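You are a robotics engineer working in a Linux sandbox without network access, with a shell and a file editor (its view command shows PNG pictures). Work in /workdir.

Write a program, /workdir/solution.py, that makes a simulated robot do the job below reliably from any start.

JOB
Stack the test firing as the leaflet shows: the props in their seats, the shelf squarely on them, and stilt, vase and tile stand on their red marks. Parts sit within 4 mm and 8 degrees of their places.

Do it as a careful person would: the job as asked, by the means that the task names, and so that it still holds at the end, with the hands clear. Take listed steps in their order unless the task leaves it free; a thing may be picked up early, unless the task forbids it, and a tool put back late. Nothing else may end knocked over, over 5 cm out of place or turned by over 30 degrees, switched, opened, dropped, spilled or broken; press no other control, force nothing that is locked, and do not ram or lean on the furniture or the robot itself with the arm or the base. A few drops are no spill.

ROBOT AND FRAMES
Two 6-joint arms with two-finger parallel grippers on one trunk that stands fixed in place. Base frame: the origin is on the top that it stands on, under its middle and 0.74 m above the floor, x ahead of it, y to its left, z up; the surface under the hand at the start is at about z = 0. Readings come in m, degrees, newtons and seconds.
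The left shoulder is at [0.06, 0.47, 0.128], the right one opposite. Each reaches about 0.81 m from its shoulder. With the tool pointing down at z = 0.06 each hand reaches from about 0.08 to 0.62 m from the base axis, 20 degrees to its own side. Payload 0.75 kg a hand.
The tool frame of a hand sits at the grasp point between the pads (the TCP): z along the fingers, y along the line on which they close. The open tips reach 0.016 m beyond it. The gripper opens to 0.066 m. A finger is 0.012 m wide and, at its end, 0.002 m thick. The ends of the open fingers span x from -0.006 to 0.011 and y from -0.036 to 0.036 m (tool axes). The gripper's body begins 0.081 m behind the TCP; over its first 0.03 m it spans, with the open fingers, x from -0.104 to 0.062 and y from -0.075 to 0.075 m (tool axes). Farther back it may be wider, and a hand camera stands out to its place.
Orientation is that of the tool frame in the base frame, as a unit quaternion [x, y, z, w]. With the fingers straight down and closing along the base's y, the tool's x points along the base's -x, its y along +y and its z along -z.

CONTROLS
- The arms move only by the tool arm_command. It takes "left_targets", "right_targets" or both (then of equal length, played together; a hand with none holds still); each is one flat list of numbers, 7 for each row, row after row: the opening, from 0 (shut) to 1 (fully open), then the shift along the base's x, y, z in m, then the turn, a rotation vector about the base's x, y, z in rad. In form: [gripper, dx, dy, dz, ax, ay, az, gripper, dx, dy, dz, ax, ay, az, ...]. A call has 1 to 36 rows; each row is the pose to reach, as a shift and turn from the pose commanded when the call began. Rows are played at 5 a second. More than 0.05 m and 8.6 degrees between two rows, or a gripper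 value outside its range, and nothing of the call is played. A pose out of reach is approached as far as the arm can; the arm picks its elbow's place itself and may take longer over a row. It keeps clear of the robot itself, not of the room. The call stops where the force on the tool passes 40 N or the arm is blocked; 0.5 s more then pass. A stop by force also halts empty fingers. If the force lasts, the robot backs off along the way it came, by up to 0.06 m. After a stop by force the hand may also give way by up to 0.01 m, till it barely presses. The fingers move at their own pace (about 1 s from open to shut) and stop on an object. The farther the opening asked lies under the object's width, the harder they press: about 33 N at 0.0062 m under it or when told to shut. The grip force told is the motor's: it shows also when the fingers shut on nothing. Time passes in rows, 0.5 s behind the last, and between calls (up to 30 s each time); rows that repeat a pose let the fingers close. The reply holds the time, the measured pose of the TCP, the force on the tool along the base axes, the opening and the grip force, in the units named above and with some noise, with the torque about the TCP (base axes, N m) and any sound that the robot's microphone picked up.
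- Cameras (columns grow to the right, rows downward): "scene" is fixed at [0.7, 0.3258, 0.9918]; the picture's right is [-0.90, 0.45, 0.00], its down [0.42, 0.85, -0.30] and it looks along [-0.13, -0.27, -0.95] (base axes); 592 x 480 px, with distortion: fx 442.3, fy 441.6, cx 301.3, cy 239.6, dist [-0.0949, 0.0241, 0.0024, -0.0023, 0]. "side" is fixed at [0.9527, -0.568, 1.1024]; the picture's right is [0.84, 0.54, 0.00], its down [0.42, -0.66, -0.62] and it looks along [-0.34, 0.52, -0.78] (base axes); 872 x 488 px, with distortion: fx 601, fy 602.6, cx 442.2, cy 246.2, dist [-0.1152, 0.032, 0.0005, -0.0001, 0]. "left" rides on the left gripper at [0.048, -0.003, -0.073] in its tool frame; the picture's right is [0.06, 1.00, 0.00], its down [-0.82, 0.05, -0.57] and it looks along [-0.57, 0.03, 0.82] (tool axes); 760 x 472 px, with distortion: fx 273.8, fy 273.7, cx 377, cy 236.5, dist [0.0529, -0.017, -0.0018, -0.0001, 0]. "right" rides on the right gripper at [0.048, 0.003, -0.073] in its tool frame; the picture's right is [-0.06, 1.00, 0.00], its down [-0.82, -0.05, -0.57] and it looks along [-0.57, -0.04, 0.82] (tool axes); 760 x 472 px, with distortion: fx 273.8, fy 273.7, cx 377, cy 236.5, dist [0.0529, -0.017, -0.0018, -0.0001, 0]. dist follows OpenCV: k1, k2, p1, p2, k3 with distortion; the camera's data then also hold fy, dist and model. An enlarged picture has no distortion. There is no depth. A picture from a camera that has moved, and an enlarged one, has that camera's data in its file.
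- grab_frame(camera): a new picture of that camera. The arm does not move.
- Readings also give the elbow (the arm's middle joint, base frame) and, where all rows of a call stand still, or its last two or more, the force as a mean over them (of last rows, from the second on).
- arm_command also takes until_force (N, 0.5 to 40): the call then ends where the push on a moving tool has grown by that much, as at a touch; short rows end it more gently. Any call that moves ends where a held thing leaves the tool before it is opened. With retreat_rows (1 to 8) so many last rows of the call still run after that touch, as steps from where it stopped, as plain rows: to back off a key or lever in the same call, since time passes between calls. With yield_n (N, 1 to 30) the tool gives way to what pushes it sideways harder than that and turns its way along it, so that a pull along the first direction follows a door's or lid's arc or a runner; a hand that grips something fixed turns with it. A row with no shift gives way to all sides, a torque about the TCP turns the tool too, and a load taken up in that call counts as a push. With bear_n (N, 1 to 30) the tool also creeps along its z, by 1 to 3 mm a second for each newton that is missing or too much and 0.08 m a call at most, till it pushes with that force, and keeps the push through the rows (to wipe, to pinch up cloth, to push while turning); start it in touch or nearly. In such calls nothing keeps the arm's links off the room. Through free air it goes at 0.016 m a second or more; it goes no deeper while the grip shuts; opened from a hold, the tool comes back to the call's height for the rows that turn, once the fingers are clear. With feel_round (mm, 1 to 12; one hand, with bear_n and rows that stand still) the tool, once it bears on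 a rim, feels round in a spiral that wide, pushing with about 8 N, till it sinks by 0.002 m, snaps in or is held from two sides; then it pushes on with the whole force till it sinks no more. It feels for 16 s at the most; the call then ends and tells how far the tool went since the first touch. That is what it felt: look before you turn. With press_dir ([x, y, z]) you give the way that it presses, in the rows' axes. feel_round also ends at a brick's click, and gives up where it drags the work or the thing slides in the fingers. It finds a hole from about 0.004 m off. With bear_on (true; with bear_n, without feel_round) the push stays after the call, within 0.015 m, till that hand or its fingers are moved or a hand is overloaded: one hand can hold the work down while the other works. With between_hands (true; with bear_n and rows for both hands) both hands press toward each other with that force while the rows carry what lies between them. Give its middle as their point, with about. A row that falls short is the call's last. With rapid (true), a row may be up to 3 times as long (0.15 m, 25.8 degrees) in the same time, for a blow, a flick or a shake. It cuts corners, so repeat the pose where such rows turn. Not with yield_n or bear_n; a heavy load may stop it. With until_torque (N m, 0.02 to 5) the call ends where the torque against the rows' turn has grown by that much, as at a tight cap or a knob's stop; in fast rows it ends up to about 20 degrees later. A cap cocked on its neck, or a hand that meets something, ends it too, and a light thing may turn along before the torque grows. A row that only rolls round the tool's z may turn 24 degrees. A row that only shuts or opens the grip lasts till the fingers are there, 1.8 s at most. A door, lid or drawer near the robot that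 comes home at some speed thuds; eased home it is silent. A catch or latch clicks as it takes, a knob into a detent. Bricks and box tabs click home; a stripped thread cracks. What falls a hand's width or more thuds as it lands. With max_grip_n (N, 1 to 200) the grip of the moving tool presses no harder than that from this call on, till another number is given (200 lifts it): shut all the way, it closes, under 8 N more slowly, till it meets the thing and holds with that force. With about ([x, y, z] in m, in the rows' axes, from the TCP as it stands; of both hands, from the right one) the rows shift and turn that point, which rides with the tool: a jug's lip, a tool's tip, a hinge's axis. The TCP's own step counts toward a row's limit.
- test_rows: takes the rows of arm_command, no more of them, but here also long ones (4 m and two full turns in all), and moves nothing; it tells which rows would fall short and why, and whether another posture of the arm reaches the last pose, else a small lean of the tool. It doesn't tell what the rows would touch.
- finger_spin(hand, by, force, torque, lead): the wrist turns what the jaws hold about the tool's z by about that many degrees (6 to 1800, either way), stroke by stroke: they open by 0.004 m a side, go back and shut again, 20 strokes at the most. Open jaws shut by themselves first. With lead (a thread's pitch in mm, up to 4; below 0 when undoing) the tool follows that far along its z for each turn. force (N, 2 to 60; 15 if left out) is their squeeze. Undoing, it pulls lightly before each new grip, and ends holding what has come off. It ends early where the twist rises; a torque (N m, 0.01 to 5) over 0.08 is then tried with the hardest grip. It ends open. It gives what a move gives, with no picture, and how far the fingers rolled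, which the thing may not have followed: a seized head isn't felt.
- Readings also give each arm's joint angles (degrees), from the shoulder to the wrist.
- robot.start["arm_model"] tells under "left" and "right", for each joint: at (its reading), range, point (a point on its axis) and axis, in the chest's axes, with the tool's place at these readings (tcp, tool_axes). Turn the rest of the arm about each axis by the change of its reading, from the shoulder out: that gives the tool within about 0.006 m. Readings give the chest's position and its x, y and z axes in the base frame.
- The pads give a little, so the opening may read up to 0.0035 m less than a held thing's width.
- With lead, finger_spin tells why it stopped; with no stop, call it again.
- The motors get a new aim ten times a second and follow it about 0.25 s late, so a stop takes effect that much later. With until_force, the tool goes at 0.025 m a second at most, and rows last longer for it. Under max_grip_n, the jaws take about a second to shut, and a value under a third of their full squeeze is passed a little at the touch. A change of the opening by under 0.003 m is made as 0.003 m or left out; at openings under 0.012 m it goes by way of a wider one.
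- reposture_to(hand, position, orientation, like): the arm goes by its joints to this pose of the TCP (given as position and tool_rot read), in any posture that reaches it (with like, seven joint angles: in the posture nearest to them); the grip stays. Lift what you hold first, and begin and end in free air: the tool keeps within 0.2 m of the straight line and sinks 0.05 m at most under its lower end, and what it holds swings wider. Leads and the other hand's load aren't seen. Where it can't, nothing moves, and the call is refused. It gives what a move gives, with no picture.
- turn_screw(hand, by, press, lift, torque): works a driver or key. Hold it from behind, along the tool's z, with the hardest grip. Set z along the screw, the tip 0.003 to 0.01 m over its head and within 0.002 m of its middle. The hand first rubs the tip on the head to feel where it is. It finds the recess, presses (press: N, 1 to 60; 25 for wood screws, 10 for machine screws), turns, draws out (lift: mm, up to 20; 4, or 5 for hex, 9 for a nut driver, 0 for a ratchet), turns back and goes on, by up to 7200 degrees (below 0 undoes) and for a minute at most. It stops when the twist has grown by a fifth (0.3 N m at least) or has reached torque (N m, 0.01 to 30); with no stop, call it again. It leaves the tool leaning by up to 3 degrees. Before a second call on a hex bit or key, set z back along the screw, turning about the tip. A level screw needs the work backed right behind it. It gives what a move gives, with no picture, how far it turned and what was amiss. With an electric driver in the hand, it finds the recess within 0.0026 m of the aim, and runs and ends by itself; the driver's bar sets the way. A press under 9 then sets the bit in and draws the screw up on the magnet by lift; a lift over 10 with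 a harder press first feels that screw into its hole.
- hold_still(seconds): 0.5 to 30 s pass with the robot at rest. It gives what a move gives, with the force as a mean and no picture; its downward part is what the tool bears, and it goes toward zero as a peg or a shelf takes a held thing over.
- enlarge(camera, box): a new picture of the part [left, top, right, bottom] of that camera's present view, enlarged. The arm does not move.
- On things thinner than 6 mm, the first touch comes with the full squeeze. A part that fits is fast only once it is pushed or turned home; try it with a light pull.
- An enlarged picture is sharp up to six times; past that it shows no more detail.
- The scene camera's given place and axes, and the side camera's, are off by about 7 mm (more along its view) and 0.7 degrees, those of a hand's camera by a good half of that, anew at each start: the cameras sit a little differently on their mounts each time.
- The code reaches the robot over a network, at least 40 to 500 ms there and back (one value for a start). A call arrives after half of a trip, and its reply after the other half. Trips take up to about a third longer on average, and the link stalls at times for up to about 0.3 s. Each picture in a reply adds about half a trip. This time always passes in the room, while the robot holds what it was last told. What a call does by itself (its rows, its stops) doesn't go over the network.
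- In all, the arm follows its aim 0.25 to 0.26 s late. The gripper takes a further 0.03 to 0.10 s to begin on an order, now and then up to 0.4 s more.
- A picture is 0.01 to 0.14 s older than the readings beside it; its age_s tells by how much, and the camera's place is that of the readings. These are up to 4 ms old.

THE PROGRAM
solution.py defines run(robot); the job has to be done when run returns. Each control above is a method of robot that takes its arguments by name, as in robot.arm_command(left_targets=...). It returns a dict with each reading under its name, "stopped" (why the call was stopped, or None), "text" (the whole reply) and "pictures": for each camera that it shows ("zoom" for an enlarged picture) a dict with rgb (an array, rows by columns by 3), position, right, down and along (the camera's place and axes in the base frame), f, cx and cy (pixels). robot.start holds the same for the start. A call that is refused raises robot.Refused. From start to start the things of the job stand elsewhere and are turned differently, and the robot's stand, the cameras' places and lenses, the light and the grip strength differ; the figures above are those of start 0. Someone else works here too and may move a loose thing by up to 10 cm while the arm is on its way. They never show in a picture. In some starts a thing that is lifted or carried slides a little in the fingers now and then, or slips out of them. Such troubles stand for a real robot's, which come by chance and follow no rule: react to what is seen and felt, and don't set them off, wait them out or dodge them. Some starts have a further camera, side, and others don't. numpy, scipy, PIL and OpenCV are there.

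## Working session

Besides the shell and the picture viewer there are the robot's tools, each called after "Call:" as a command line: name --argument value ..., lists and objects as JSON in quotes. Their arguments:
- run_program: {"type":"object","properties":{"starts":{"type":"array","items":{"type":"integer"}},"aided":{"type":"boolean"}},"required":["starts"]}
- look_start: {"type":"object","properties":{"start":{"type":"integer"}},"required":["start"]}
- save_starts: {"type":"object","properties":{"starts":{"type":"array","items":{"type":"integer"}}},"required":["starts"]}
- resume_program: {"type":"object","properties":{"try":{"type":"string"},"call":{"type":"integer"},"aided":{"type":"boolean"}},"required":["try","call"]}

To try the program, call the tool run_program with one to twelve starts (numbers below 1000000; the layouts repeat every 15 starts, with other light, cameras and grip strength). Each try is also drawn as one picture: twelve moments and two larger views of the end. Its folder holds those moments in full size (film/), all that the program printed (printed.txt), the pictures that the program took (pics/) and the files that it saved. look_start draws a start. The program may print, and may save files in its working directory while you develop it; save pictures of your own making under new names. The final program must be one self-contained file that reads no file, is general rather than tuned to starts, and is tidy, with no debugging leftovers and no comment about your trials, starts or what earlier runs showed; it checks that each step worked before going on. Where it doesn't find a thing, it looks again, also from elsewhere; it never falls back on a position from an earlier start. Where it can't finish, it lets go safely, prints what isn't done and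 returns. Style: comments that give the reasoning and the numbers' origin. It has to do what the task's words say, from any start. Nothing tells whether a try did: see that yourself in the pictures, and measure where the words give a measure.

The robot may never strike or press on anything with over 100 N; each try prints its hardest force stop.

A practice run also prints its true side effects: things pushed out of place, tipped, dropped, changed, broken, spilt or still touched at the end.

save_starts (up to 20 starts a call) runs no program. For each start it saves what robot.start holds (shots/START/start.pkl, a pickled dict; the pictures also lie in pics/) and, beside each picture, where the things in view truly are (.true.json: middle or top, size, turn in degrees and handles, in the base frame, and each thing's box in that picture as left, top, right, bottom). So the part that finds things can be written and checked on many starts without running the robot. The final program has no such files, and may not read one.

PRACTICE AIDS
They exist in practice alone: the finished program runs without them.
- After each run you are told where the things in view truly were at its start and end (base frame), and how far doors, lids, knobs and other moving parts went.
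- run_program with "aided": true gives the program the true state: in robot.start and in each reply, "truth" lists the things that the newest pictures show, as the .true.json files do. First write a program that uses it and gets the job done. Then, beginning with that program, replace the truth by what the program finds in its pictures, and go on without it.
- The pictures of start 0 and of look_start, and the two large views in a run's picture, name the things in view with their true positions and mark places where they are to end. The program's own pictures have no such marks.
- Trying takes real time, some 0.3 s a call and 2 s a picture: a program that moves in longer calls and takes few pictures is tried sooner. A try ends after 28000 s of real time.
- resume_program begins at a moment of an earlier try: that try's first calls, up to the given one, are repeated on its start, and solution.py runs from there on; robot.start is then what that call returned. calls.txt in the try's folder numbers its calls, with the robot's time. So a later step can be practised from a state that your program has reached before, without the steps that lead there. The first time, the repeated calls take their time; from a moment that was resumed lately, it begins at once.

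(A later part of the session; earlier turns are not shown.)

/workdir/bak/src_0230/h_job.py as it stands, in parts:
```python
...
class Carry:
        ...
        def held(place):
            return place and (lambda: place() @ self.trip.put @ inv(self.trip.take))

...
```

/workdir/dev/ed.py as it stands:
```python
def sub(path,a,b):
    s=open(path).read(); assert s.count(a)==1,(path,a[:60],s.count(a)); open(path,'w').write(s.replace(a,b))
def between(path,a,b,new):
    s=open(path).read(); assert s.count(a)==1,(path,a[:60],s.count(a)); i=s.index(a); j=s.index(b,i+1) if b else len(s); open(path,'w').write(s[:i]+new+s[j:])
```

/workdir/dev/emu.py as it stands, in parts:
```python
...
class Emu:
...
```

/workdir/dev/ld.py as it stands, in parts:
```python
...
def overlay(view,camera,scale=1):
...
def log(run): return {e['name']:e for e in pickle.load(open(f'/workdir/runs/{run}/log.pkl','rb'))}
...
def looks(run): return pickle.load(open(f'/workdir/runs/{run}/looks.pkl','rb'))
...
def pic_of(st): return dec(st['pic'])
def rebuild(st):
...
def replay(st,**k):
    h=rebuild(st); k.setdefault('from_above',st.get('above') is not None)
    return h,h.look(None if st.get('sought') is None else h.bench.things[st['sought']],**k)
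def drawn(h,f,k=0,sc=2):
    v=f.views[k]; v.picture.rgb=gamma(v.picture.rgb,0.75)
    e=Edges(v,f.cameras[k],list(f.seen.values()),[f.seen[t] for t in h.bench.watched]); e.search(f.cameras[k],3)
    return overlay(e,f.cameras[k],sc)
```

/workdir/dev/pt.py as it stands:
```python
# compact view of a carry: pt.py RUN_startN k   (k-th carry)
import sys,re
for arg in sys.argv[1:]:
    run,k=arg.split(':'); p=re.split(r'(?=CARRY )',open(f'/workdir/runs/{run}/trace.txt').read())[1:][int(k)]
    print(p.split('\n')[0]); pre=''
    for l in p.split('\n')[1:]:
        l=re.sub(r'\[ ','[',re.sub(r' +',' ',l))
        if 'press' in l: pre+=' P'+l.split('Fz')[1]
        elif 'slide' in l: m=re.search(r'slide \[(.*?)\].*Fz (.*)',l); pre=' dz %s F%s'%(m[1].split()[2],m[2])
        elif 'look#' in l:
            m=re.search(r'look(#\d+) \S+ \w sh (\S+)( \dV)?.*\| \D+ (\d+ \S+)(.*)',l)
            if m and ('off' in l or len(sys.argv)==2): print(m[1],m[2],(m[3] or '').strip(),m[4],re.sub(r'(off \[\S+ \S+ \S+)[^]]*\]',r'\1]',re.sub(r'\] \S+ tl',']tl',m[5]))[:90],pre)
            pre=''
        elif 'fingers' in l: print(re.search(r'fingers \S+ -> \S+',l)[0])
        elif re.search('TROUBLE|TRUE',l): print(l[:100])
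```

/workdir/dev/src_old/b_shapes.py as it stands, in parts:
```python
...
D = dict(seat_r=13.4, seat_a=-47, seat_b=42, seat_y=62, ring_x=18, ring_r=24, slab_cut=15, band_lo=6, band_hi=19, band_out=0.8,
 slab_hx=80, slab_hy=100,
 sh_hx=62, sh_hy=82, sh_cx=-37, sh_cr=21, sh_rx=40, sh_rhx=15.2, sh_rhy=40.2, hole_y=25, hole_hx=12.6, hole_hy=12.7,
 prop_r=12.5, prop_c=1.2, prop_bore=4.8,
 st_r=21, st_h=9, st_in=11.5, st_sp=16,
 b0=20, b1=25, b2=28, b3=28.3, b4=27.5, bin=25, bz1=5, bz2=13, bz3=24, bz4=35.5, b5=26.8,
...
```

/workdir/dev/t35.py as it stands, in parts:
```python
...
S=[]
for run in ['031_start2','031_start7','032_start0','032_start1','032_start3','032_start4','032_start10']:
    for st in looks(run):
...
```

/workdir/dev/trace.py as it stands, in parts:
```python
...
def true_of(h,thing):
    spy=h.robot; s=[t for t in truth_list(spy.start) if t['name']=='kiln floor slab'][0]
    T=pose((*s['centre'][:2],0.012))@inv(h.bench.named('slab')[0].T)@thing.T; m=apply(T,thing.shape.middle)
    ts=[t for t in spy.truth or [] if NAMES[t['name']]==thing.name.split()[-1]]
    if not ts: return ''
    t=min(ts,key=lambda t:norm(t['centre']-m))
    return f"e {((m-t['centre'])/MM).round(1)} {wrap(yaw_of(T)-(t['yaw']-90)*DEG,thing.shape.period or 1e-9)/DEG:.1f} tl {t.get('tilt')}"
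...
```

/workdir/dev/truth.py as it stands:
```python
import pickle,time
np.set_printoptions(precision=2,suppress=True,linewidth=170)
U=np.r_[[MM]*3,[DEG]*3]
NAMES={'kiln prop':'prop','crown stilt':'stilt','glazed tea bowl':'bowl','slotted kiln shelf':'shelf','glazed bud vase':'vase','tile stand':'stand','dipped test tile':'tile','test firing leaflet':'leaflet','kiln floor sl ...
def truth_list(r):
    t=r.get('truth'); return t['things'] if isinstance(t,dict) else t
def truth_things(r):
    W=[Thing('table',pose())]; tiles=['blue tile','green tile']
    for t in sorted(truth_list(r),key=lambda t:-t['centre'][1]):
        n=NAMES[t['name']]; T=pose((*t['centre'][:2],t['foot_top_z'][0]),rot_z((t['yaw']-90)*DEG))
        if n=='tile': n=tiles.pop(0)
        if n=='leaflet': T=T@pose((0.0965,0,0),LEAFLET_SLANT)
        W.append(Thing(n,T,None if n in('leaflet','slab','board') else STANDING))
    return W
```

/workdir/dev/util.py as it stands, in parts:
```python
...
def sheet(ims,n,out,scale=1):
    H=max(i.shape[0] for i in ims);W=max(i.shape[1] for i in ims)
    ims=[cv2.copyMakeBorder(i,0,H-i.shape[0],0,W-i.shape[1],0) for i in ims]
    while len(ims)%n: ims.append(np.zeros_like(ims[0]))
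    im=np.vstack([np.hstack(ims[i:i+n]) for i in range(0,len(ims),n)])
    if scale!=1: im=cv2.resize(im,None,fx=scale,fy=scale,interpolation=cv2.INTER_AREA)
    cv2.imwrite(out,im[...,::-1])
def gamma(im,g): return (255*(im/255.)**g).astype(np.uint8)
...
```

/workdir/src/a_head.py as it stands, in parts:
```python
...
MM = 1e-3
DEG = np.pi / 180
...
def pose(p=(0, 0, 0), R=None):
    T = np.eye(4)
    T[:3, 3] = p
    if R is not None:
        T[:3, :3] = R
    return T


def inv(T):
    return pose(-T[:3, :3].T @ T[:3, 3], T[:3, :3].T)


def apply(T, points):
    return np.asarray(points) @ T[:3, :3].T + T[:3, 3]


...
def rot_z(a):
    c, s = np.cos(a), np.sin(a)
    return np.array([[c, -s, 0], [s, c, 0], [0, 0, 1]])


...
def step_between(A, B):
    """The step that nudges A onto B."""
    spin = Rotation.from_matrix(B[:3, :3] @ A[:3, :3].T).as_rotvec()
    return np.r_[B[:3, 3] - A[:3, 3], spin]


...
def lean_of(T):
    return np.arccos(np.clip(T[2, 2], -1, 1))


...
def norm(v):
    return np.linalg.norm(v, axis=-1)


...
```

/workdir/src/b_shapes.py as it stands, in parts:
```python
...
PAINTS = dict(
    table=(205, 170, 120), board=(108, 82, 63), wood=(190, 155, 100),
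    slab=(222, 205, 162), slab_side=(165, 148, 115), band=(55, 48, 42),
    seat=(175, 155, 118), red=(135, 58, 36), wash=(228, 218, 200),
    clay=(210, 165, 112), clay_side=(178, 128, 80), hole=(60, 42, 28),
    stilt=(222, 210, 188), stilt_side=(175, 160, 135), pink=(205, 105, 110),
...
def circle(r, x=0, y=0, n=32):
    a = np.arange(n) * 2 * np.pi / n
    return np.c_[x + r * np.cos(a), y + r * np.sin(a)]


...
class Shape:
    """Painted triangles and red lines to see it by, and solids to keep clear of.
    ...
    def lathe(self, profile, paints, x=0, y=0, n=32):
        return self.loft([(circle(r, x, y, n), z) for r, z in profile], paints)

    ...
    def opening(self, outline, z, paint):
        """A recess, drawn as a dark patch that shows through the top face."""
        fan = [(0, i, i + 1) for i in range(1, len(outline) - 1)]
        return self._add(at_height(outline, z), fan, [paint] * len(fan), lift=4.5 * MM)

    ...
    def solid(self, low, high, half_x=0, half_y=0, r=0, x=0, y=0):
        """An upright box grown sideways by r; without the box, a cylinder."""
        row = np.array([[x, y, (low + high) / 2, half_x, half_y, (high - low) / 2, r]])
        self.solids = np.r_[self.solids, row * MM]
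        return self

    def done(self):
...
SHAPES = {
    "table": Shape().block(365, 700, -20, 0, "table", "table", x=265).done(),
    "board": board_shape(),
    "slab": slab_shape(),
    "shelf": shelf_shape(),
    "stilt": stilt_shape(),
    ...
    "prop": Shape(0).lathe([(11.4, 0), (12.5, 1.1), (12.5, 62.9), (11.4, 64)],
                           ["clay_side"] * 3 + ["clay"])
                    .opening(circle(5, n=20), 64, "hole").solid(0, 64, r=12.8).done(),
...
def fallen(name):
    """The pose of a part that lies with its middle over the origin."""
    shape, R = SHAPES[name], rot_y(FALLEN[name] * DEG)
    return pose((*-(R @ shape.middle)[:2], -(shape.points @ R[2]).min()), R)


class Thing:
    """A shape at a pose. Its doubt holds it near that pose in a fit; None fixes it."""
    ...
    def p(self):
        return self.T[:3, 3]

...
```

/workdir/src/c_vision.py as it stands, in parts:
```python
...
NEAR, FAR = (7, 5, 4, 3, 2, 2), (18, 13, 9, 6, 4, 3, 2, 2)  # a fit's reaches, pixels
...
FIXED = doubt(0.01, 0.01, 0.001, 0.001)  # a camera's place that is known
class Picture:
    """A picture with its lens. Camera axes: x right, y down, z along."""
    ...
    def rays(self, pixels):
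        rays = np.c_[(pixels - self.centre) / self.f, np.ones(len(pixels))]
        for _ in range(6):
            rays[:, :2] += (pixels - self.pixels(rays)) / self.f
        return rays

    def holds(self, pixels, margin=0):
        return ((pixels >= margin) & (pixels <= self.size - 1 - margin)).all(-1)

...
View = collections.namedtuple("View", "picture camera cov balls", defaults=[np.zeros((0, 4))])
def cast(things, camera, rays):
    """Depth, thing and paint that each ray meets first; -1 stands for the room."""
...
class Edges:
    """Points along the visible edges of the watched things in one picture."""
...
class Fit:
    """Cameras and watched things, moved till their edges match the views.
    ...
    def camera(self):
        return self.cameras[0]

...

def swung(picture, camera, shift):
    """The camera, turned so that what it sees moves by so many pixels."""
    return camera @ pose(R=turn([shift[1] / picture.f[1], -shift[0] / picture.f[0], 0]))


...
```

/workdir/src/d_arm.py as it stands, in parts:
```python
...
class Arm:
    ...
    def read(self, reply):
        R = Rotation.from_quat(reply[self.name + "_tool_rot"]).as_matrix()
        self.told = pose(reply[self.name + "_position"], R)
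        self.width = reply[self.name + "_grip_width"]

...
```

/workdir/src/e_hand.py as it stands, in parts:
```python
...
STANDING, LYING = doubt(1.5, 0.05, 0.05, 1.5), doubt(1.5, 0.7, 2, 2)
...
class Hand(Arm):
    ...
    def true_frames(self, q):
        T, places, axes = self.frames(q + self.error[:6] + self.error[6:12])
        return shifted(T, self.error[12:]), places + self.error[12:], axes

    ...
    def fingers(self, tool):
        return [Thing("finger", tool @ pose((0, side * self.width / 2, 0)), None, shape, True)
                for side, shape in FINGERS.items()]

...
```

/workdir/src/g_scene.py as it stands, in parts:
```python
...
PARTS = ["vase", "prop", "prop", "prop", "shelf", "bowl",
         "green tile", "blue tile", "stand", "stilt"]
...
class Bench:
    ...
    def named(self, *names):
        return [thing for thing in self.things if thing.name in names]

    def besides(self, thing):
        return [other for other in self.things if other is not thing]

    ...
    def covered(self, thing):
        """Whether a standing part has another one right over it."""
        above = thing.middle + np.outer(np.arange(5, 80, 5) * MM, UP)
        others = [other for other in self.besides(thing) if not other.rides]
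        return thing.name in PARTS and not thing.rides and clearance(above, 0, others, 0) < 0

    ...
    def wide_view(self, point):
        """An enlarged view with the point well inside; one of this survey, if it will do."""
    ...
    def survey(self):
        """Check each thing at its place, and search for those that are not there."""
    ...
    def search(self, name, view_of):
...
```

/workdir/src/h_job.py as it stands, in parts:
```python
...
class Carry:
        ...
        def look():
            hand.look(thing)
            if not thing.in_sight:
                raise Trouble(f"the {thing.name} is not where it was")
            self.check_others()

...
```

```bash
cd /workdir && cat runs/034_start38/pics/005_zoom.json | tr -d ' \n' | head -c 600; echo; cat runs/034_start38/pics/004_scene.json | tr -d ' \n' | head -c 700; echo; cat > dev/t41.py <<'E'
exec(open('/workdir/dev/ld.py').read()); exec(open('/workdir/dev/emu.py').read())
run=sys.argv[1]; S=pickle.load(open(f'/workdir/runs/{run}/scenes.pkl','rb')); e=Emu(S[0]); b=Bench(e)
_b=Bench.best_of
def bo(s,name,poses,*a):
    r=_b(s,name,poses,*a)
    if poses and r.share: print(name,len(poses),r.p.round(3),round(lean_of(r.T)/DEG),r.points,'%.2f'%r.share)
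    return r
Bench.best_of=bo
b.survey(); print(b.missing)
v=b.wide_view(np.array([.5,-.15,.03])); ed=Edges(v,v.camera,b.things,b.watched); ed.search(v.camera,3)
sheet([overlay(ed,v.camera,2)],1,'/workdir/v/a.png')
E
export OMP_NUM_THREADS=1; python dev/t41.py 034_start38
```

```text
{"position":[0.8969,-0.2773,1.1838],"right":[0.3074,0.9516,0.0],"down":[0.8721,-0.2817,-0.4001],"along":[-0.3808,0.123,-0.9165],"f":1759.8,"cx":-7.9,"cy":268.4,"age_s":0.113}
{"position":[0.8969,-0.2773,1.1838],"right":[0.3074,0.9516,0.0],"down":[0.8721,-0.2817,-0.4001],"along":[-0.3808,0.123,-0.9165],"f":380.7,"cx":301.3,"cy":239.6,"fy":380.1,"dist":[-0.0949,0.0241,0.0024,-0.0023,0],"model":"radial","age_s":0.093}
leaflet 5 [0.26 0.16 0.  ] 61 81 0.95
vase 8 [ 0.4  -0.19  0.01] 0 66 0.82
prop 8 [ 0.55 -0.07  0.01] 0 65 0.89
prop 8 [ 0.54 -0.14  0.01] 0 65 0.85
prop 8 [ 0.55 -0.2   0.01] 0 65 0.80
shelf 4 [0.41 0.33 0.04] 0 372 1.00
bowl 8 [0.55 0.35 0.01] 0 100 1.00
green tile 2 [ 0.38 -0.11  0.02] 0 27 1.00
blue tile 2 [ 0.38 -0.05  0.02] 0 30 0.93
stand 8 [ 0.47 -0.1   0.01] 0 98 0.94
stilt 8 [0.55 0.26 0.01] 0 104 0.93
[]
```

View /workdir/v/a.png

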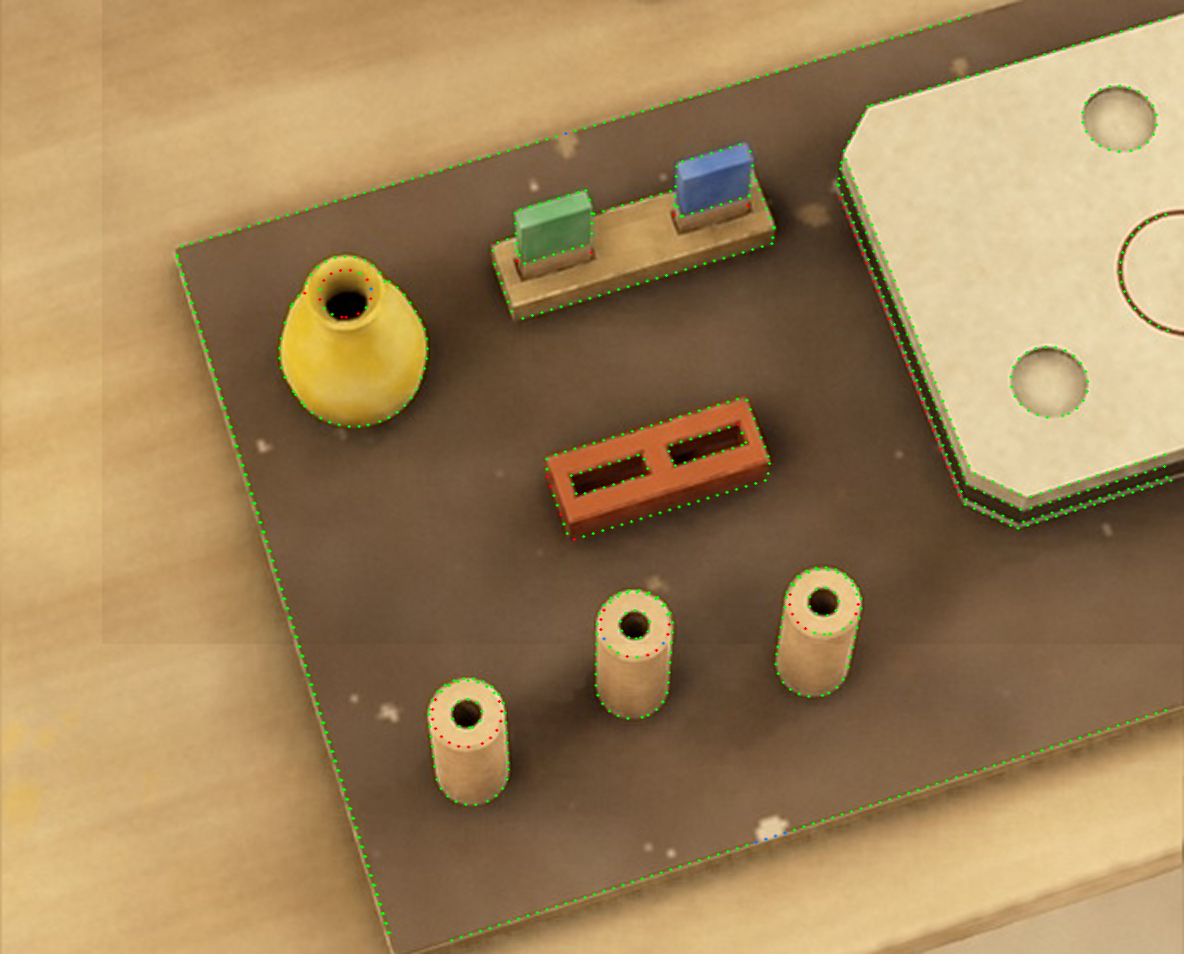

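```bash
cd /workdir && grep -H "TRUE-MOVE" runs/0[23]*/trace.txt | grep -v -E "slab|ware board|leaflet|034_start38" | grep -v "stand \[0.4[78] 0.09 0.12\]" | sed 's/runs.//; s/.trace.txt:  TRUE-MOVE//' | head -30; echo; python dev/pt.py 034_start36:2 | cut -c1-200; grep -B3 -A1 "TROUBLE" runs/034_start36/trace.txt | cut -c1-250; echo; grep -B7 -A6 -m1 TROUBLE runs/034_start16/trace.txt | cut -c1-200
```

```text
025_start0 kiln prop [ 0.53 -0.14  0.04] yaw 90.0 tilt 0 t 7
025_start0 kiln prop [ 0.54 -0.08  0.04] yaw 90.0 tilt 0 t 7
025_start0 dipped test tile [ 0.37 -0.12  0.04] yaw 90.0 tilt 0 t 7
025_start0 slotted kiln shelf [0.44 0.09 0.11] yaw 90.0 tilt 0 t 663
025_start0 tile stand [0.48 0.08 0.12] yaw 93.0 tilt 0 t 680
025_start0 tile stand [0.47 0.08 0.12] yaw 94.0 tilt 0 t 765
025_start0 tile stand [0.47 0.08 0.12] yaw 93.0 tilt 0 t 788
025_start0 tile stand [0.46 0.09 0.12] yaw 92.0 tilt 0 t 836
025_start0 tile stand [0.46 0.09 0.12] yaw 92.0 tilt 0 t 846
025_start0 tile stand [0.47 0.1  0.12] yaw 91.0 tilt 0 t 872
025_start0 tile stand [0.46 0.1  0.12] yaw 90.0 tilt 0 t 880
025_start0 tile stand [0.47 0.1  0.12] yaw 91.0 tilt 0 t 889
025_start10 kiln prop [ 0.53 -0.24  0.04] yaw 90.0 tilt 0 t 8
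025_start10 kiln prop [ 0.54 -0.18  0.04] yaw 90.0 tilt 0 t 8
025_start10 dipped test tile [ 0.37 -0.22  0.04] yaw 90.0 tilt 0 t 8
025_start10 tile stand [ 0.48 -0.01  0.12] yaw 89.0 tilt 0 t 669
025_start10 tile stand [ 0.48 -0.    0.12] yaw 88.0 tilt 0 t 725
025_start14 kiln prop [ 0.53 -0.14  0.04] yaw 90.0 tilt 0 t 8
025_start14 kiln prop [ 0.54 -0.08  0.04] yaw 90.0 tilt 0 t 8
025_start14 dipped test tile [ 0.37 -0.12  0.04] yaw 90.0 tilt 0 t 8
028_start1 dipped test tile [ 0.37 -0.12  0.04] yaw 90.0 tilt 0 t 8
028_start1 kiln prop [ 0.53 -0.14  0.04] yaw 90.0 tilt 0 t 8
028_start1 kiln prop [ 0.54 -0.08  0.04] yaw 90.0 tilt 0 t 8
028_start14 kiln prop [ 0.53 -0.14  0.04] yaw 90.0 tilt 0 t 7
028_start14 kiln prop [ 0.54 -0.08  0.04] yaw 90.0 tilt 0 t 7
028_start14 dipped test tile [ 0.37 -0.12  0.04] yaw 90.0 tilt 0 t 7
028_start14 crown stilt [0.54 0.25 0.02] yaw 90.0 tilt 0 t 66
028_start14 crown stilt [0.53 0.25 0.02] yaw 90.0 tilt 0 t 99
028_start14 crown stilt [0.34 0.54 0.22] yaw 19.0 tilt 22 t 227
028_start14 crown stilt [0.3  0.56 0.23] yaw 40.0 tilt 22 t 230

CARRY prop right cost 0.2 tilt -20 w 25 call 104 t 200
fingers 43 -> 43.0
#24 0.41  115 0.57  e [0.4 -0.6 -0.2]tl 0 LOW board:116:0.11 slab:183:0.21 stand:43:0.21 
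TROUBLE the stand is not where it was
  fingers 43 -> 43.0 moved [-2.9  -0.9  -0.6  -0.12  0.    0.34] F [1.3 0.9 1.2]
  travel right [ 33.45  39.34  58.72  12.94  60.6  142.81] miss [ 0.85  0.06 -1.12  0.1   0.24  0.3 ] w 43.0 F [1.3 1.6 2.4]
  look#24 t216 r sh 0.41 corr [ 11.65 -12.87  -7.63  -1.89  -1.01   0.4 ] cpu 2.4 | prop 115 0.57 e [ 0.4 -0.6 -0.2] 0.0 tl 0   LOW board:116:0.11 slab:183:0.21 stand:43:0.21
TROUBLE the stand is not where it was
  travel right [-17.74 -18.34 107.16   0.    91.18 -17.74] miss [-1.6  -1.9   0.4  -0.46 -0.34 -0.23] w 43.0 F [ 4.8 -0.4  3.1]

  look#25 t225 r sh 0.89 corr [ 3.43 -3.87  0.84  1.12  0.06  0.28] cpu 0.3 | prop 120 0.78 e [-0.5  1.1 -0.1] -0.0 tl 0   
  slide [ -2.6   4.9 -12.8] miss [-1.5 -1.9 -4.7 -0.5  0.7 -0.1] Fz -0.8
  slide [1.5 1.9 4.7] miss [ 1.4  1.2  8.   0.3 -0.6 -0. ] Fz -1.8
  slide [-1.4 -1.2 -8. ] miss [-1.3 -0.8 -5.5 -0.4  0.3 -0.1] Fz -2.1
  slide [1.3 0.8 5.5] miss [-0.3  0.9  0.6 -0.2  0.  -0. ] Fz -1.0
  fingers 0 -> 24.1 moved [ 0.   -0.4   0.5  -0.16  0.04 -0.  ] F [-11.3  -8.1  -0.7]
  look#26 t235 r sh 0.91 corr [ 1.16 -1.13  0.89  0.25  0.01  0.01] cpu 0.2 | prop 111 0.76 e [ 0.   1.1 -0.1] -0.0 tl 1   
TROUBLE the right arm cannot reach so far
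TROUBLE the right arm cannot reach so far
TROUBLE the right arm cannot reach so far
  press -0.2 Fz 7.8
  press 0.0 Fz 6.7
  press -0.1 Fz 10.2
  press -0.1 Fz 13.6
```

```bash
cd /workdir && python - <<'E'
import re
P=re.split(r'(?=CARRY )',open('runs/034_start38/trace.txt').read())[1:]
for l in P[10].split('\n')[:34]:
    if 'look#' in l or 'TROU' in l or 'CARRY' in l or 'PUT' in l or 'finge' in l: print(re.sub(r'\s+',' ',l)[:230])
E
```

```text
CARRY shelf left cost 0.1 tilt -10 w 24 call 889 t 1188
 fingers 42 -> 43.2 moved [-3. 1.1 0.2 0.23 0. 0. ] F [ 0.2 -0.1 0.3]
 look#144 t1215 l sh 0.99 corr [ 0.64 0.81 -0.17 0.17 0.27 0.23] cpu 0.3 | shelf 333 1.00 e [-0.5 1.6 0.2] 0.3 tl 0 
 look#145 t1218 l sh 0.99 corr [ 0.09 0.29 -0.02 0.01 0.02 0.04] cpu 0.3 | shelf 341 1.00 e [-0.5 1.5 0.2] 0.3 tl 0 
 look#146 t1220 l sh 1.00 corr [0.1 0.13 0. 0.05 0.02 0.06] cpu 0.2 | shelf 379 1.00 e [-0.4 1.7 0.2] 0.3 tl 0 
 fingers 0 -> 23.7 moved [ 0.1 -0.1 -0.3 0. 0. 0. ] F [-0.7 -1.5 4.6]
 look#147 t1224 l sh 1.00 corr [ 0.2 0.28 0.14 0.03 -0.03 0.02] cpu 0.3 | shelf 357 1.00 e [-0.3 1.7 0.2] 0.3 tl 0 
 PUT call 901
 look#148 t1232 l sh 0.98 2V 487 0.87 corr [ 0.73 0.98 0.33 -0.19 0.11 -0.12] cpu 0.9 | shelf 355 0.99 e [0.4 0.9 0.3] -0.3 tl 0 off [-0.6 0.9 21.3 0.1 0.1 -0.3] 
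 look#149 t1235 l sh 0.98 2V 483 0.88 corr [ 0.22 0.38 -0.19 -0.02 0.06 0.09] cpu 0.8 | shelf 363 0.99 e [1. 0.9 0.3] 0.3 tl 2 off [ 2. -1.2 12.3 -1.5 0.4 0.3] 
 look#150 t1240 l sh 0.96 2V 486 0.88 corr [-0.21 0.02 -0.09 -0.01 0.04 -0. ] cpu 1.9 | shelf 363 0.96 e [1.3 1.5 0.2] 0.4 tl 4 off [ 1.1 -0.8 9.2 -3.6 1.5 0.4] DG [-0.2 0.3 -0.5 -3.3 -1.8 -0.6] 
 look#151 t1245 l sh 0.97 2V 479 0.89 corr [ 0.17 0.36 0.02 0.2 -0.08 -0.09] cpu 1.9 | shelf 361 0.97 e [ 0.5 1.5 -0.6] -0.5 tl 4 off [ 0.3 -0.8 9.4 -3.1 2.7 0.5] DG [-0.2 0.3 -0.4 -2.9 -3.1 -0.9] 
 look#152 t1251 l sh 0.82 2V 479 0.88 corr [ 0.44 0.1 0.23 -0.19 0.06 -0.02] cpu 2.7 | shelf 362 0.81 e [1.1 1.1 0.6] -0.2 tl 1 off [ 0.1 -1. 13.6 -0.2 -0.4 -0.2] 
TROUBLE the left camera does not show what was expected
 look#153 t1259 l sh 0.00 1V corr [0. 0. 0. 0. 0. 0.] cpu 0.9 | shelf 362 0.81 e [0.4 1.6 3.7] 0.4 tl 8 off [ 1.9 -0.9 9.8 5.7 -5.7 0.4] 
 PUT call 924
```

```bash
cd /workdir && cat > dev/t42.py <<'E'
exec(open('/workdir/dev/ld.py').read())
run,k=sys.argv[1].split(':'); L=looks(run); st=L[int(k)]
h=rebuild(st); before=h.tool
tool,places,axes=h.true_frames(h.q); camera=tool@h.mount
J=np.c_[np.cross(axes,camera[:3,3]-places),axes].T; J=np.c_[J,J,np.eye(6,3)]
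print('sd',np.sqrt(np.diag(J@h.error_cov@J.T))/U)
f=h.look(None if st['sought'] is None else h.bench.things[st['sought']])
print(f.share,step_between(before,h.tool)/U)
h0=rebuild(st); v=View(Picture(pic_of(st)),camera,FIXED); v.picture.rgb=gamma(v.picture.rgb,0.75)
e=Edges(v,camera,h0.bench.things+h0.fingers(tool),h0.bench.watched); e.search(camera,3)
sheet([overlay(e,camera,1),drawn(h,f,0,1)],1,'/workdir/v/a.png')
E
export OMP_NUM_THREADS=1; python dev/t42.py 034_start36:24; grep -E "look#.* r sh|travel right" runs/034_start36/trace.txt | head -12 | cut -c1-150
```

```text
sd [4.47 4.16 6.1  0.66 0.83 0.68]
0.4085545722713864 [ 11.4  -12.7   -7.65  -1.91  -1.02   0.4 ]
  travel right [-17.74 -18.34 107.16   0.    91.18 -17.74] miss [-0.3  -0.2   0.8   0.11 -0.11 -0.23] w 66.0 F [ 4.8 -1.   2.6]
  travel right [ 20.63  21.91  63.73   3.61 103.7   21.2 ] miss [-0.09  1.13 -4.    0.03  0.33  0.34] w 66.0 F [-7.8 -3.8 -4.2]
  look#2 t45 r sh 0.60 corr [ 3.77 15.74 10.74 -4.18  4.11  2.95] cpu 1.4    LOW slab:100:0.23
  travel right [28.   25.43 66.58  2.54 82.58 30.88] miss [-0.11 -1.46  0.07 -0.16  0.04 -0.24] w 66.0 F [ 1.  -0.3  2.5]
  look#3 t49 r sh 0.84 corr [-3.22 -9.79 -1.69  1.51  0.22 -0.8 ] cpu 2.3    
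  travel right [-17.74 -18.34 107.16   0.    91.18 -17.74] miss [ 0.6   0.9   2.2  -0.34 -0.46 -0.34] w 66.0 F [ 5.2 -1.   2.9]
  travel right [ 33.45  39.34  58.72  12.94  60.6  142.81] miss [ 0.85  0.06 -1.12  0.1   0.24  0.3 ] w 43.0 F [1.3 1.6 2.4]
  look#24 t216 r sh 0.41 corr [ 11.65 -12.87  -7.63  -1.89  -1.01   0.4 ] cpu 2.4 | prop 115 0.57 e [ 0.4 -0.6 -0.2] 0.0 tl 0   LOW board:116:0.11 sla
  travel right [-17.74 -18.34 107.16   0.    91.18 -17.74] miss [-1.6  -1.9   0.4  -0.46 -0.34 -0.23] w 43.0 F [ 4.8 -0.4  3.1]
  travel right [ 33.22  41.88  53.09  16.73  66.08 -47.  ] miss [-0.76  0.15 -3.2  -0.11  0.4   0.22] w 43.0 F [-10.9  -6.9  -2.4]
  look#25 t244 r sh 0.81 corr [ 4.28 -6.26  1.03  1.3   0.01  0.01] cpu 0.4 | prop 102 0.88 e [-0.2  1.  -0.2] 0.0 tl 0   
  look#26 t249 r sh 0.82 corr [ 0.4  -0.26 -0.37  0.25 -0.07  0.03] cpu 0.3 | prop 121 0.79 e [-0.2  1.1 -0.2] -0.0 tl 0   
```

View /workdir/v/a.png

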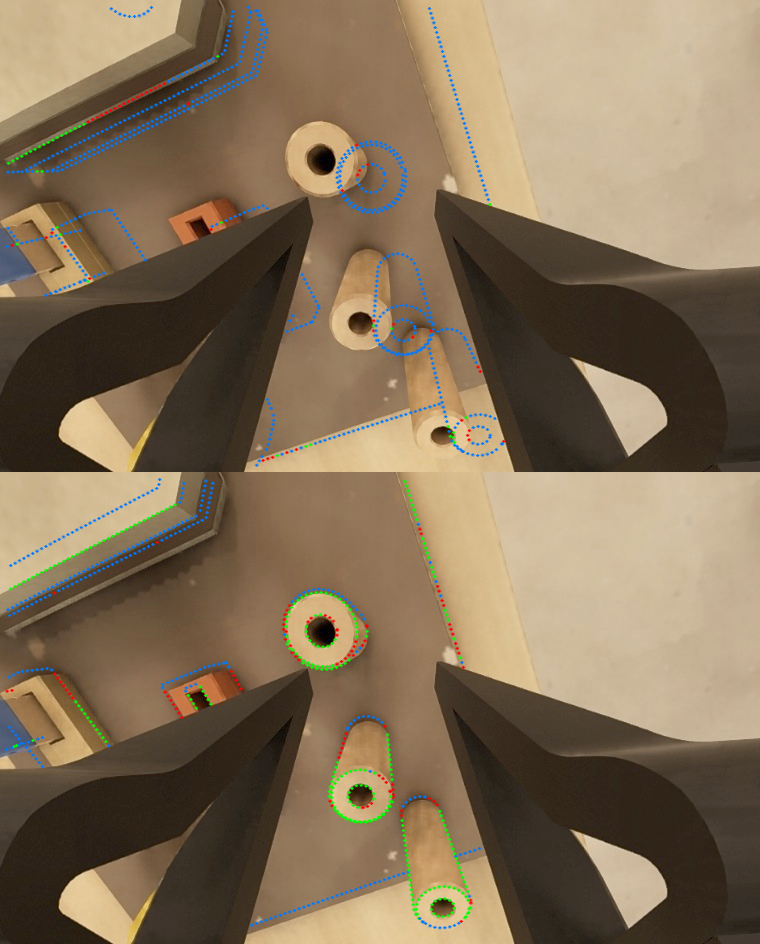

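```bash
cd /workdir && python - <<'E'
import re,glob,numpy as np
A=[]
for f in sorted(glob.glob('runs/03[1-4]*/trace.txt')):
    for l in open(f):
        m=re.search(r'look#(\d+) \S+ (\w) sh (\S+)',l)
        if m: A.append((float(m[3]),f.split('/')[1],m[1],re.sub(r'\s+',' ',l[l.index('corr'):])))
s=np.array([a[0] for a in A]); print(len(s),np.histogram(s,[0,.4,.5,.6,.65,.7,.75,.8,.85,.9,1.01])[0])
for a in A:
    if a[0]<0.72 and not (a[1]=='034_start38' and int(a[2])>45) and not a[1]=='033_start36': print(a[0],a[1],a[2],re.sub(r'e \[.*?\]|off \[.*?\]','',a[3])[:150])
E
```

```text
1865 [   9    1   21    9    5   53   77  189  355 1146]
0.64 032_start10 60 corr [-0.2 0.37 -0.12 -0.02 -0.08 0.16] cpu 0.2 | stand 119 0.02  -2.0 tl 0 LOW stand:119:0.02 
0.68 032_start4 29 corr [-0.03 0.1 -0.01 0.02 -0.09 -0. ] cpu 0.3 | prop 103 0.84  -0.0 tl 0 
0.7 032_start4 51 corr [-0.77 0.58 -2.12 0.39 -0.09 0.16] cpu 1.0 | prop 100 0.87  0.0 tl 4  DG [-3.5 0. 1.1 0. -2.7 0. ] 
0.71 032_start4 53 corr [ 0.27 0.34 -0.24 -0.03 -0.01 0.02] cpu 0.7 | prop 100 0.83  0.0 tl 0  
0.7 032_start4 57 corr [ 0.5 0.25 -0.08 -0.03 -0.01 0.09] cpu 0.3 | prop 105 0.90  0.0 tl 0 
0.7 032_start4 103 corr [ 0.06 0.52 -0.26 0.08 -0.01 -0.08] cpu 0.2 | green tile 50 0.96  -1.2 tl 0 
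0.66 032_start4 104 corr [ 0.09 0.34 -0.08 0.02 0.01 0. ] cpu 0.2 | green tile 29 0.90  -1.2 tl 0 
0.52 034_start16 3 corr [-3.03 -3.23 -2.66 -0.07 0.08 -0.4 ] cpu 1.7 LOW slab:120:0.25 prop:62:0.18 
0.6 034_start36 2 corr [ 3.77 15.74 10.74 -4.18 4.11 2.95] cpu 1.4 LOW slab:100:0.23 
0.41 034_start36 24 corr [ 11.65 -12.87 -7.63 -1.89 -1.01 0.4 ] cpu 2.4 | prop 115 0.57  0.0 tl 0 LOW board:116:0.11 slab:183:0.21 stand:43:0.21 
0.71 034_start36 33 corr [-0.36 -0.04 -0.16 0.03 -0.12 -0.04] cpu 0.5 | prop 124 0.89  0.0 tl 0 LOW board:171:0.43 
0.68 034_start36 34 corr [ 0.07 0.19 0.1 -0.01 -0.05 0.1 ] cpu 0.7 | prop 113 0.73  -0.0 tl 1 LOW board:131:0.44 
```

```bash
cd /workdir && grep -E "look#[23] " runs/034_start16/trace.txt | cut -c1-150; cat > dev/t43.py <<'E'
exec(open('/workdir/dev/ld.py').read()); ims=[]
for a in sys.argv[1:]:
    run,k=a.split(':'); st=looks(run)[int(k)]
    h=rebuild(st); before=h.tool
    f=h.look(None if st['sought'] is None else h.bench.things[st['sought']])
    print(f.share,step_between(before,h.tool)/U); ims.append(drawn(h,f,0,1))
sheet(ims,2,'/workdir/v/a.png')
E
export OMP_NUM_THREADS=1; python dev/t43.py 034_start16:2 034_start16:3 034_start36:2 034_start36:3
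```

```text
  look#2 t48 r sh 0.75 corr [14.41 23.61 10.05 -6.48  0.65 -1.58] cpu 1.5    
  look#3 t52 r sh 0.52 corr [-3.03 -3.23 -2.66 -0.07  0.08 -0.4 ] cpu 1.7    LOW slab:120:0.25 prop:62:0.18
0.7363344051446945 [14.46 23.67  9.92 -6.45  0.65 -1.56]
0.6879120879120879 [-8.69 -8.8   1.87  2.27 -1.04 -1.14]
0.5947467166979362 [ 3.41 15.63 10.36 -4.11  4.05  2.95]
0.8414179104477612 [-3.46 -9.69 -1.69  1.51  0.21 -0.8 ]
```

View /workdir/v/a.png

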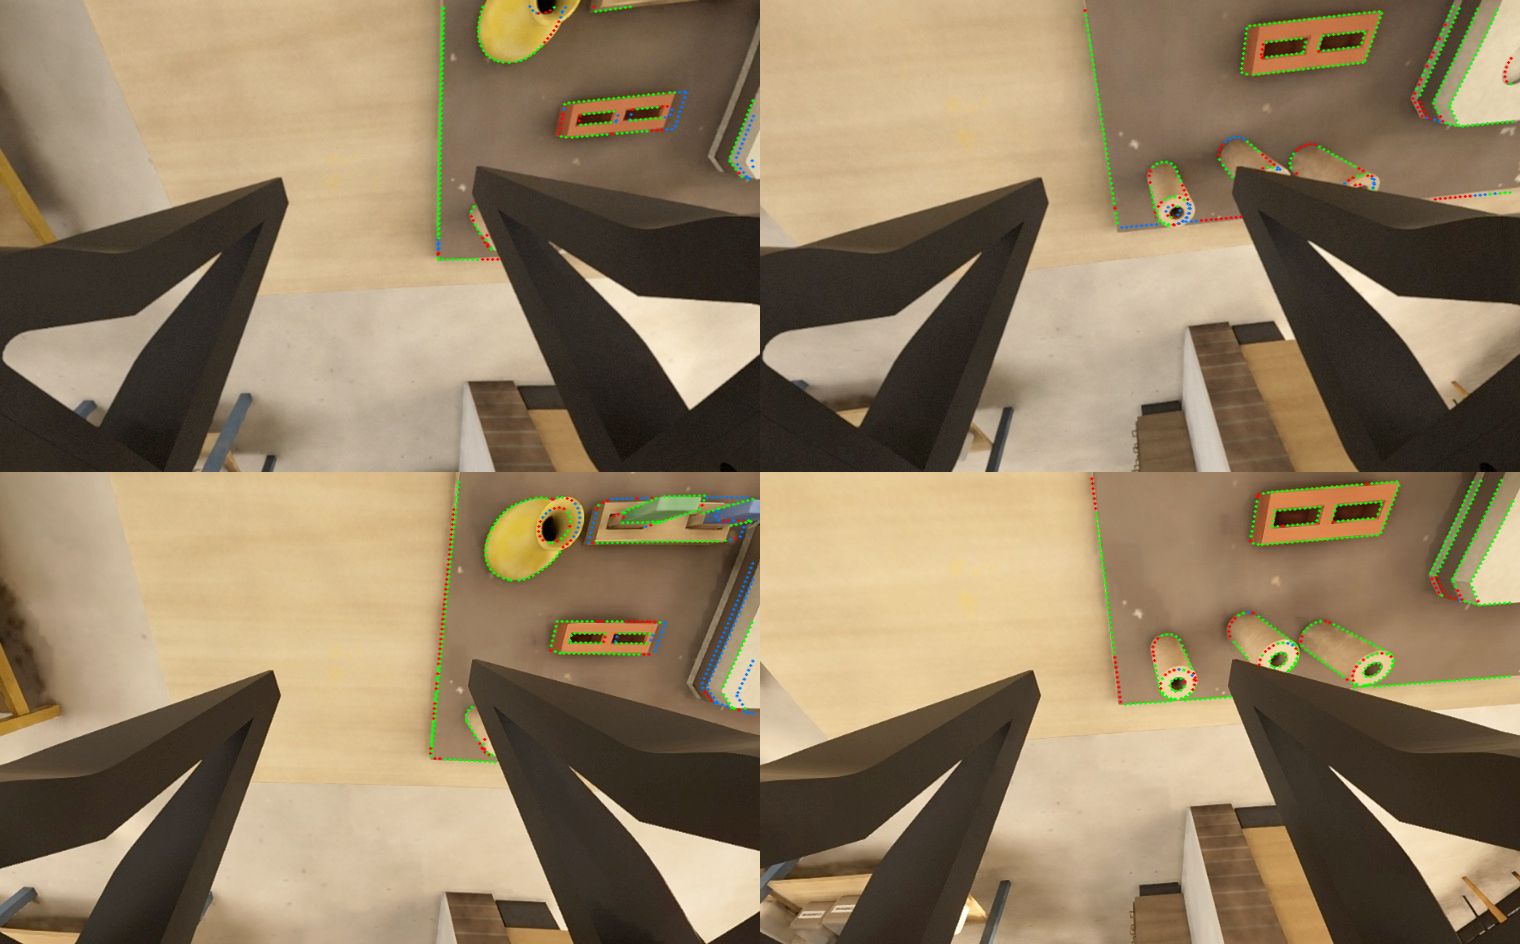

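```bash
cd /workdir && cat dev/t32.py; cat > dev/t44.py <<'E'
# prop model variants: shares in the scene zooms, and errors of held looks
exec(open('/workdir/dev/ld.py').read()); exec(open('/workdir/dev/emu.py').read())
V={'now':([(11.4,0),(12.5,1.1),(12.5,62.9),(11.4,64)],["clay_side"]*3+["clay"]),
   'top':([(11.4,0),(12.5,1.1),(12.5,62.9),(11.4,64)],["clay_side"]*2+["clay"]*2),
   'sq':([(11.4,0),(12.5,1.1),(12.5,63.5)],["clay_side"]*2+["clay"])}
runs=['031_start2','031_start7','032_start0','032_start1','032_start10','032_start3','032_start4','033_start20','033_start23','033_start29','034_start36','034_start44','034_start38','034_start16','034_start19']
for key in sys.argv[1:]:
    pr,pa=V[key]; SHAPES['prop']=Shape(0).lathe(pr,pa).opening(circle(5,n=20),pr[-1][1],"hole").solid(0,64,r=12.8).done()
    sh=[];E=[];hs=[]
    for run in runs:
        rec=pickle.load(open(f'/workdir/runs/{run}/scenes.pkl','rb'))[1]; e=Emu(rec); b=Bench(e)
        b.things=[Thing(n,T) for n,T in rec['after']]; b.camera=rec['camera']; b.whole=Picture(e.pic)
        for t in b.named('prop'):
            t.doubt=STANDING; f=Fit([b.wide_view(t.middle)],b.things,[t],NEAR); sh.append(f.seen[t].share)
        L=[st for st in looks(run) if any(r and n=='prop' for n,_,_,r in st['things'])][:24:4]
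        for st in L:
            try: h,f=replay(st)
            except Trouble: continue
            s=[t for t in st['truth'] if t['name']=='kiln floor slab']
            ref=pose((.435,.09-0.1*(int(run.split('start')[1])%15==10),.012)); m=apply(ref@inv(h.bench.named('slab')[0].T),h.held.middle)
            t=min([t for t in st['truth'] if t['name']=='kiln prop'],key=lambda t:norm(m-t['centre'])); E.append((m-t['centre'])/MM); hs.append(h.held.share)
    E=np.array(E); print(key,'scene',np.percentile(sh,[0,10,50]),'held',np.percentile(hs,[0,10,50]),'err mean',E.mean(0),'sd',E.std(0),'z',E[:,2].min().round(1),E[:,2].max().round(1),len(E))
E
export OMP_NUM_THREADS=1; (python dev/t44.py now sq > /tmp/a.txt 2>&1 &) ; python dev/t44.py top; sleep 100; cat /tmp/a.txt
```

```text
# replay all looks with a held thing; print est-true error of the held thing and the bearer
exec(open('/workdir/dev/ld.py').read())
def err(h,st,thing):
    s=np.array([0.435,0.09]) if abs(h.bench.named('slab')[0].p[1]-0.09)<0.05 else np.array([0.435,-0.01])
    T=pose((*s,0.012))@inv(h.bench.named('slab')[0].T)@thing.T; m=apply(T,thing.shape.middle)
    ts=[t for t in st['truth'] or [] if NAMES[t['name']]==thing.name.split()[-1]]
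    if not ts: return np.full(4,np.nan)
    t=min(ts,key=lambda t:norm(t['centre']-m)); return np.r_[(m-t['centre'])/MM,lean_of(T)/DEG-t['tilt']]
for arg in sys.argv[1:]:
    run,ks=arg.split(':'); L=looks(run); a,b=map(int,ks.split('-')); g=None
    for k in range(a,b+1):
        st=L[k]
        if not any(r for *_,r in st['things']): g=None; continue
        g=st['gripped'] if g is None else g
        st={**st,'gripped':g,'grasp':g if g is st['gripped'] else h.grasp}; t0=time.process_time(); h,f=replay(st)
        b_=h.bench.named('stand')[0]
        print(k,h.held.name,f'{h.held.share:.2f}',len(f.views),err(h,st,h.held).round(1),'G',(step_between(g,h.grasp)/U).round(1),'stand',err(h,st,b_)[:2].round(1),f'{time.process_time()-t0:.1f}')
top scene [0.81 0.86 0.96] held [0.58 0.69 0.81] err mean [ 0.04  0.12 -0.21] sd [0.45 0.78 0.65] z -1.9 1.3 74
now scene [0.81 0.82 0.89] held [0.56 0.66 0.81] err mean [-0.02  0.1  -0.33] sd [0.49 0.81 0.62] z -1.7 1.2 74
sq scene [0.81 0.86 0.96] held [0.43 0.6  0.72] err mean [ 0.01  0.15 -0.46] sd [0.49 0.63 0.61] z -2.1 0.7 74
```

```bash
cd /workdir && python - <<'E'
import sys; sys.path.insert(0,'dev')
from ed import *
sub('src/b_shapes.py','''["clay_side"] * 3 + ["clay"])''','''["clay_side"] * 2 + ["clay"] * 2)''')
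sub('src/c_vision.py','''def swung(picture''','''def tint(rgb):
    """Red and blue against green, as logarithms: shade leaves these much as they are."""
    logs = np.log(np.asarray(rgb, float) + 10)
    return logs[..., ::2] - logs[..., 1:2]


def off_colour(view, things, thing):
    """How far a thing's tints are from its paints', less the cast that the whole picture has."""
    picture, things = view.picture, things + [thing]
    corners = picture.pixels(apply(inv(view.camera) @ thing.T, thing.shape.points))
    grid = np.array(list(itertools.product(np.arange(0.025, 1, 0.05), repeat=2)))
    pixels = np.r_[corners.min(0) + grid * np.ptp(corners, axis=0), grid * picture.size]
    pixels = np.rint(pixels[picture.holds(pixels)]).astype(int)
    _, owner, paint = cast(things, view.camera, picture.rays(pixels))
    paints = np.array(list(PAINTS.values()))[paint]
    errors = tint(picture.rgb[pixels[:, 1], pixels[:, 0]]) - tint(paints)
    own, bright = owner == len(things) - 1, paints.max(1) > 100
    rest = errors[(owner >= 0) & ~own & bright]
    if not (own & bright).any() or not len(rest):
        return np.inf
    return np.median(norm(errors[own & bright] - np.median(rest, 0)))


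def swung(picture''')
E
cat > dev/t45.py <<'E'
exec(open('/workdir/dev/ld.py').read()); exec(open('/workdir/dev/emu.py').read())
import collections; D=collections.defaultdict(list); H=collections.defaultdict(list); X=collections.defaultdict(list)
for d in sorted(glob.glob('/workdir/runs/03[1-4]*')):
    run=os.path.basename(d); S=pickle.load(open(d+'/scenes.pkl','rb'))
    for rec in (S[0],S[-1]) if run not in('034_start38','033_start36','032_start6') else ():
        e=Emu(rec); b=Bench(e); b.things=[Thing(n,T) for n,T in rec['after']]; b.camera=S[1]['camera']; b.whole=Picture(e.pic)
        for t in b.named(*PARTS):
            if b.covered(t): continue
            v=b.wide_view(t.middle); D[t.name].append(off_colour(v,b.besides(t),t))
            if t.name=='stand' and rec is S[0]:
                X['prop on stand'].append(off_colour(v,b.besides(t),Thing('prop',t.T@pose(R=rot_z(np.pi/2))@fallen('prop'))))
            if t.name=='blue tile': X['green on blue'].append(off_colour(v,b.besides(t),Thing('green tile',t.T)))
    for st in looks(run)[:40:4]:
        h=rebuild(st)
        try: f=h.look()
        except Trouble: continue
        v=View(f.views[0].picture,f.camera,FIXED)
        for t in h.bench.named(*PARTS):
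            if t.in_sight and t.points>40 and not t.rides: H[t.name].append(off_colour(v,h.bench.besides(t)+h.fingers(h.tool),t))
for n,Q in (('scene',D),('hand',H),('wrong',X)):
    for k,v in Q.items(): print(n,k,len(v),np.percentile(v,[0,50,90,100]))
E
export OMP_NUM_THREADS=1; python dev/t45.py
```

```text
scene vase 30 [0.45 0.56 0.64 0.65]
scene prop 48 [0.06 0.1  0.13 0.15]
scene shelf 30 [0.01 0.03 0.04 0.06]
scene bowl 16 [0.13 0.17 0.2  0.23]
scene green tile 30 [0.14 0.23 0.31 0.34]
scene blue tile 30 [0.11 0.22 0.29 0.35]
scene stand 30 [0.13 0.18 0.28 0.34]
scene stilt 16 [0.02 0.03 0.05 0.06]
hand shelf 89 [0.01 0.03 0.07 0.11]
hand bowl 97 [0.13 0.18 0.21 0.3 ]
hand stilt 40 [0.02 0.04 0.07 0.15]
hand blue tile 13 [0.09 0.15 0.17 0.17]
hand stand 32 [0.11 0.14 0.17 0.18]
hand prop 66 [0.04 0.07 0.11 0.3 ]
hand vase 1 [0.39 0.39 0.39 0.39]
hand green tile 7 [0.15 0.17 0.19 0.2 ]
wrong green on blue 30 [0.77 0.82 0.85 0.85]
wrong prop on stand 15 [0.3  0.34 0.35 0.35]
```

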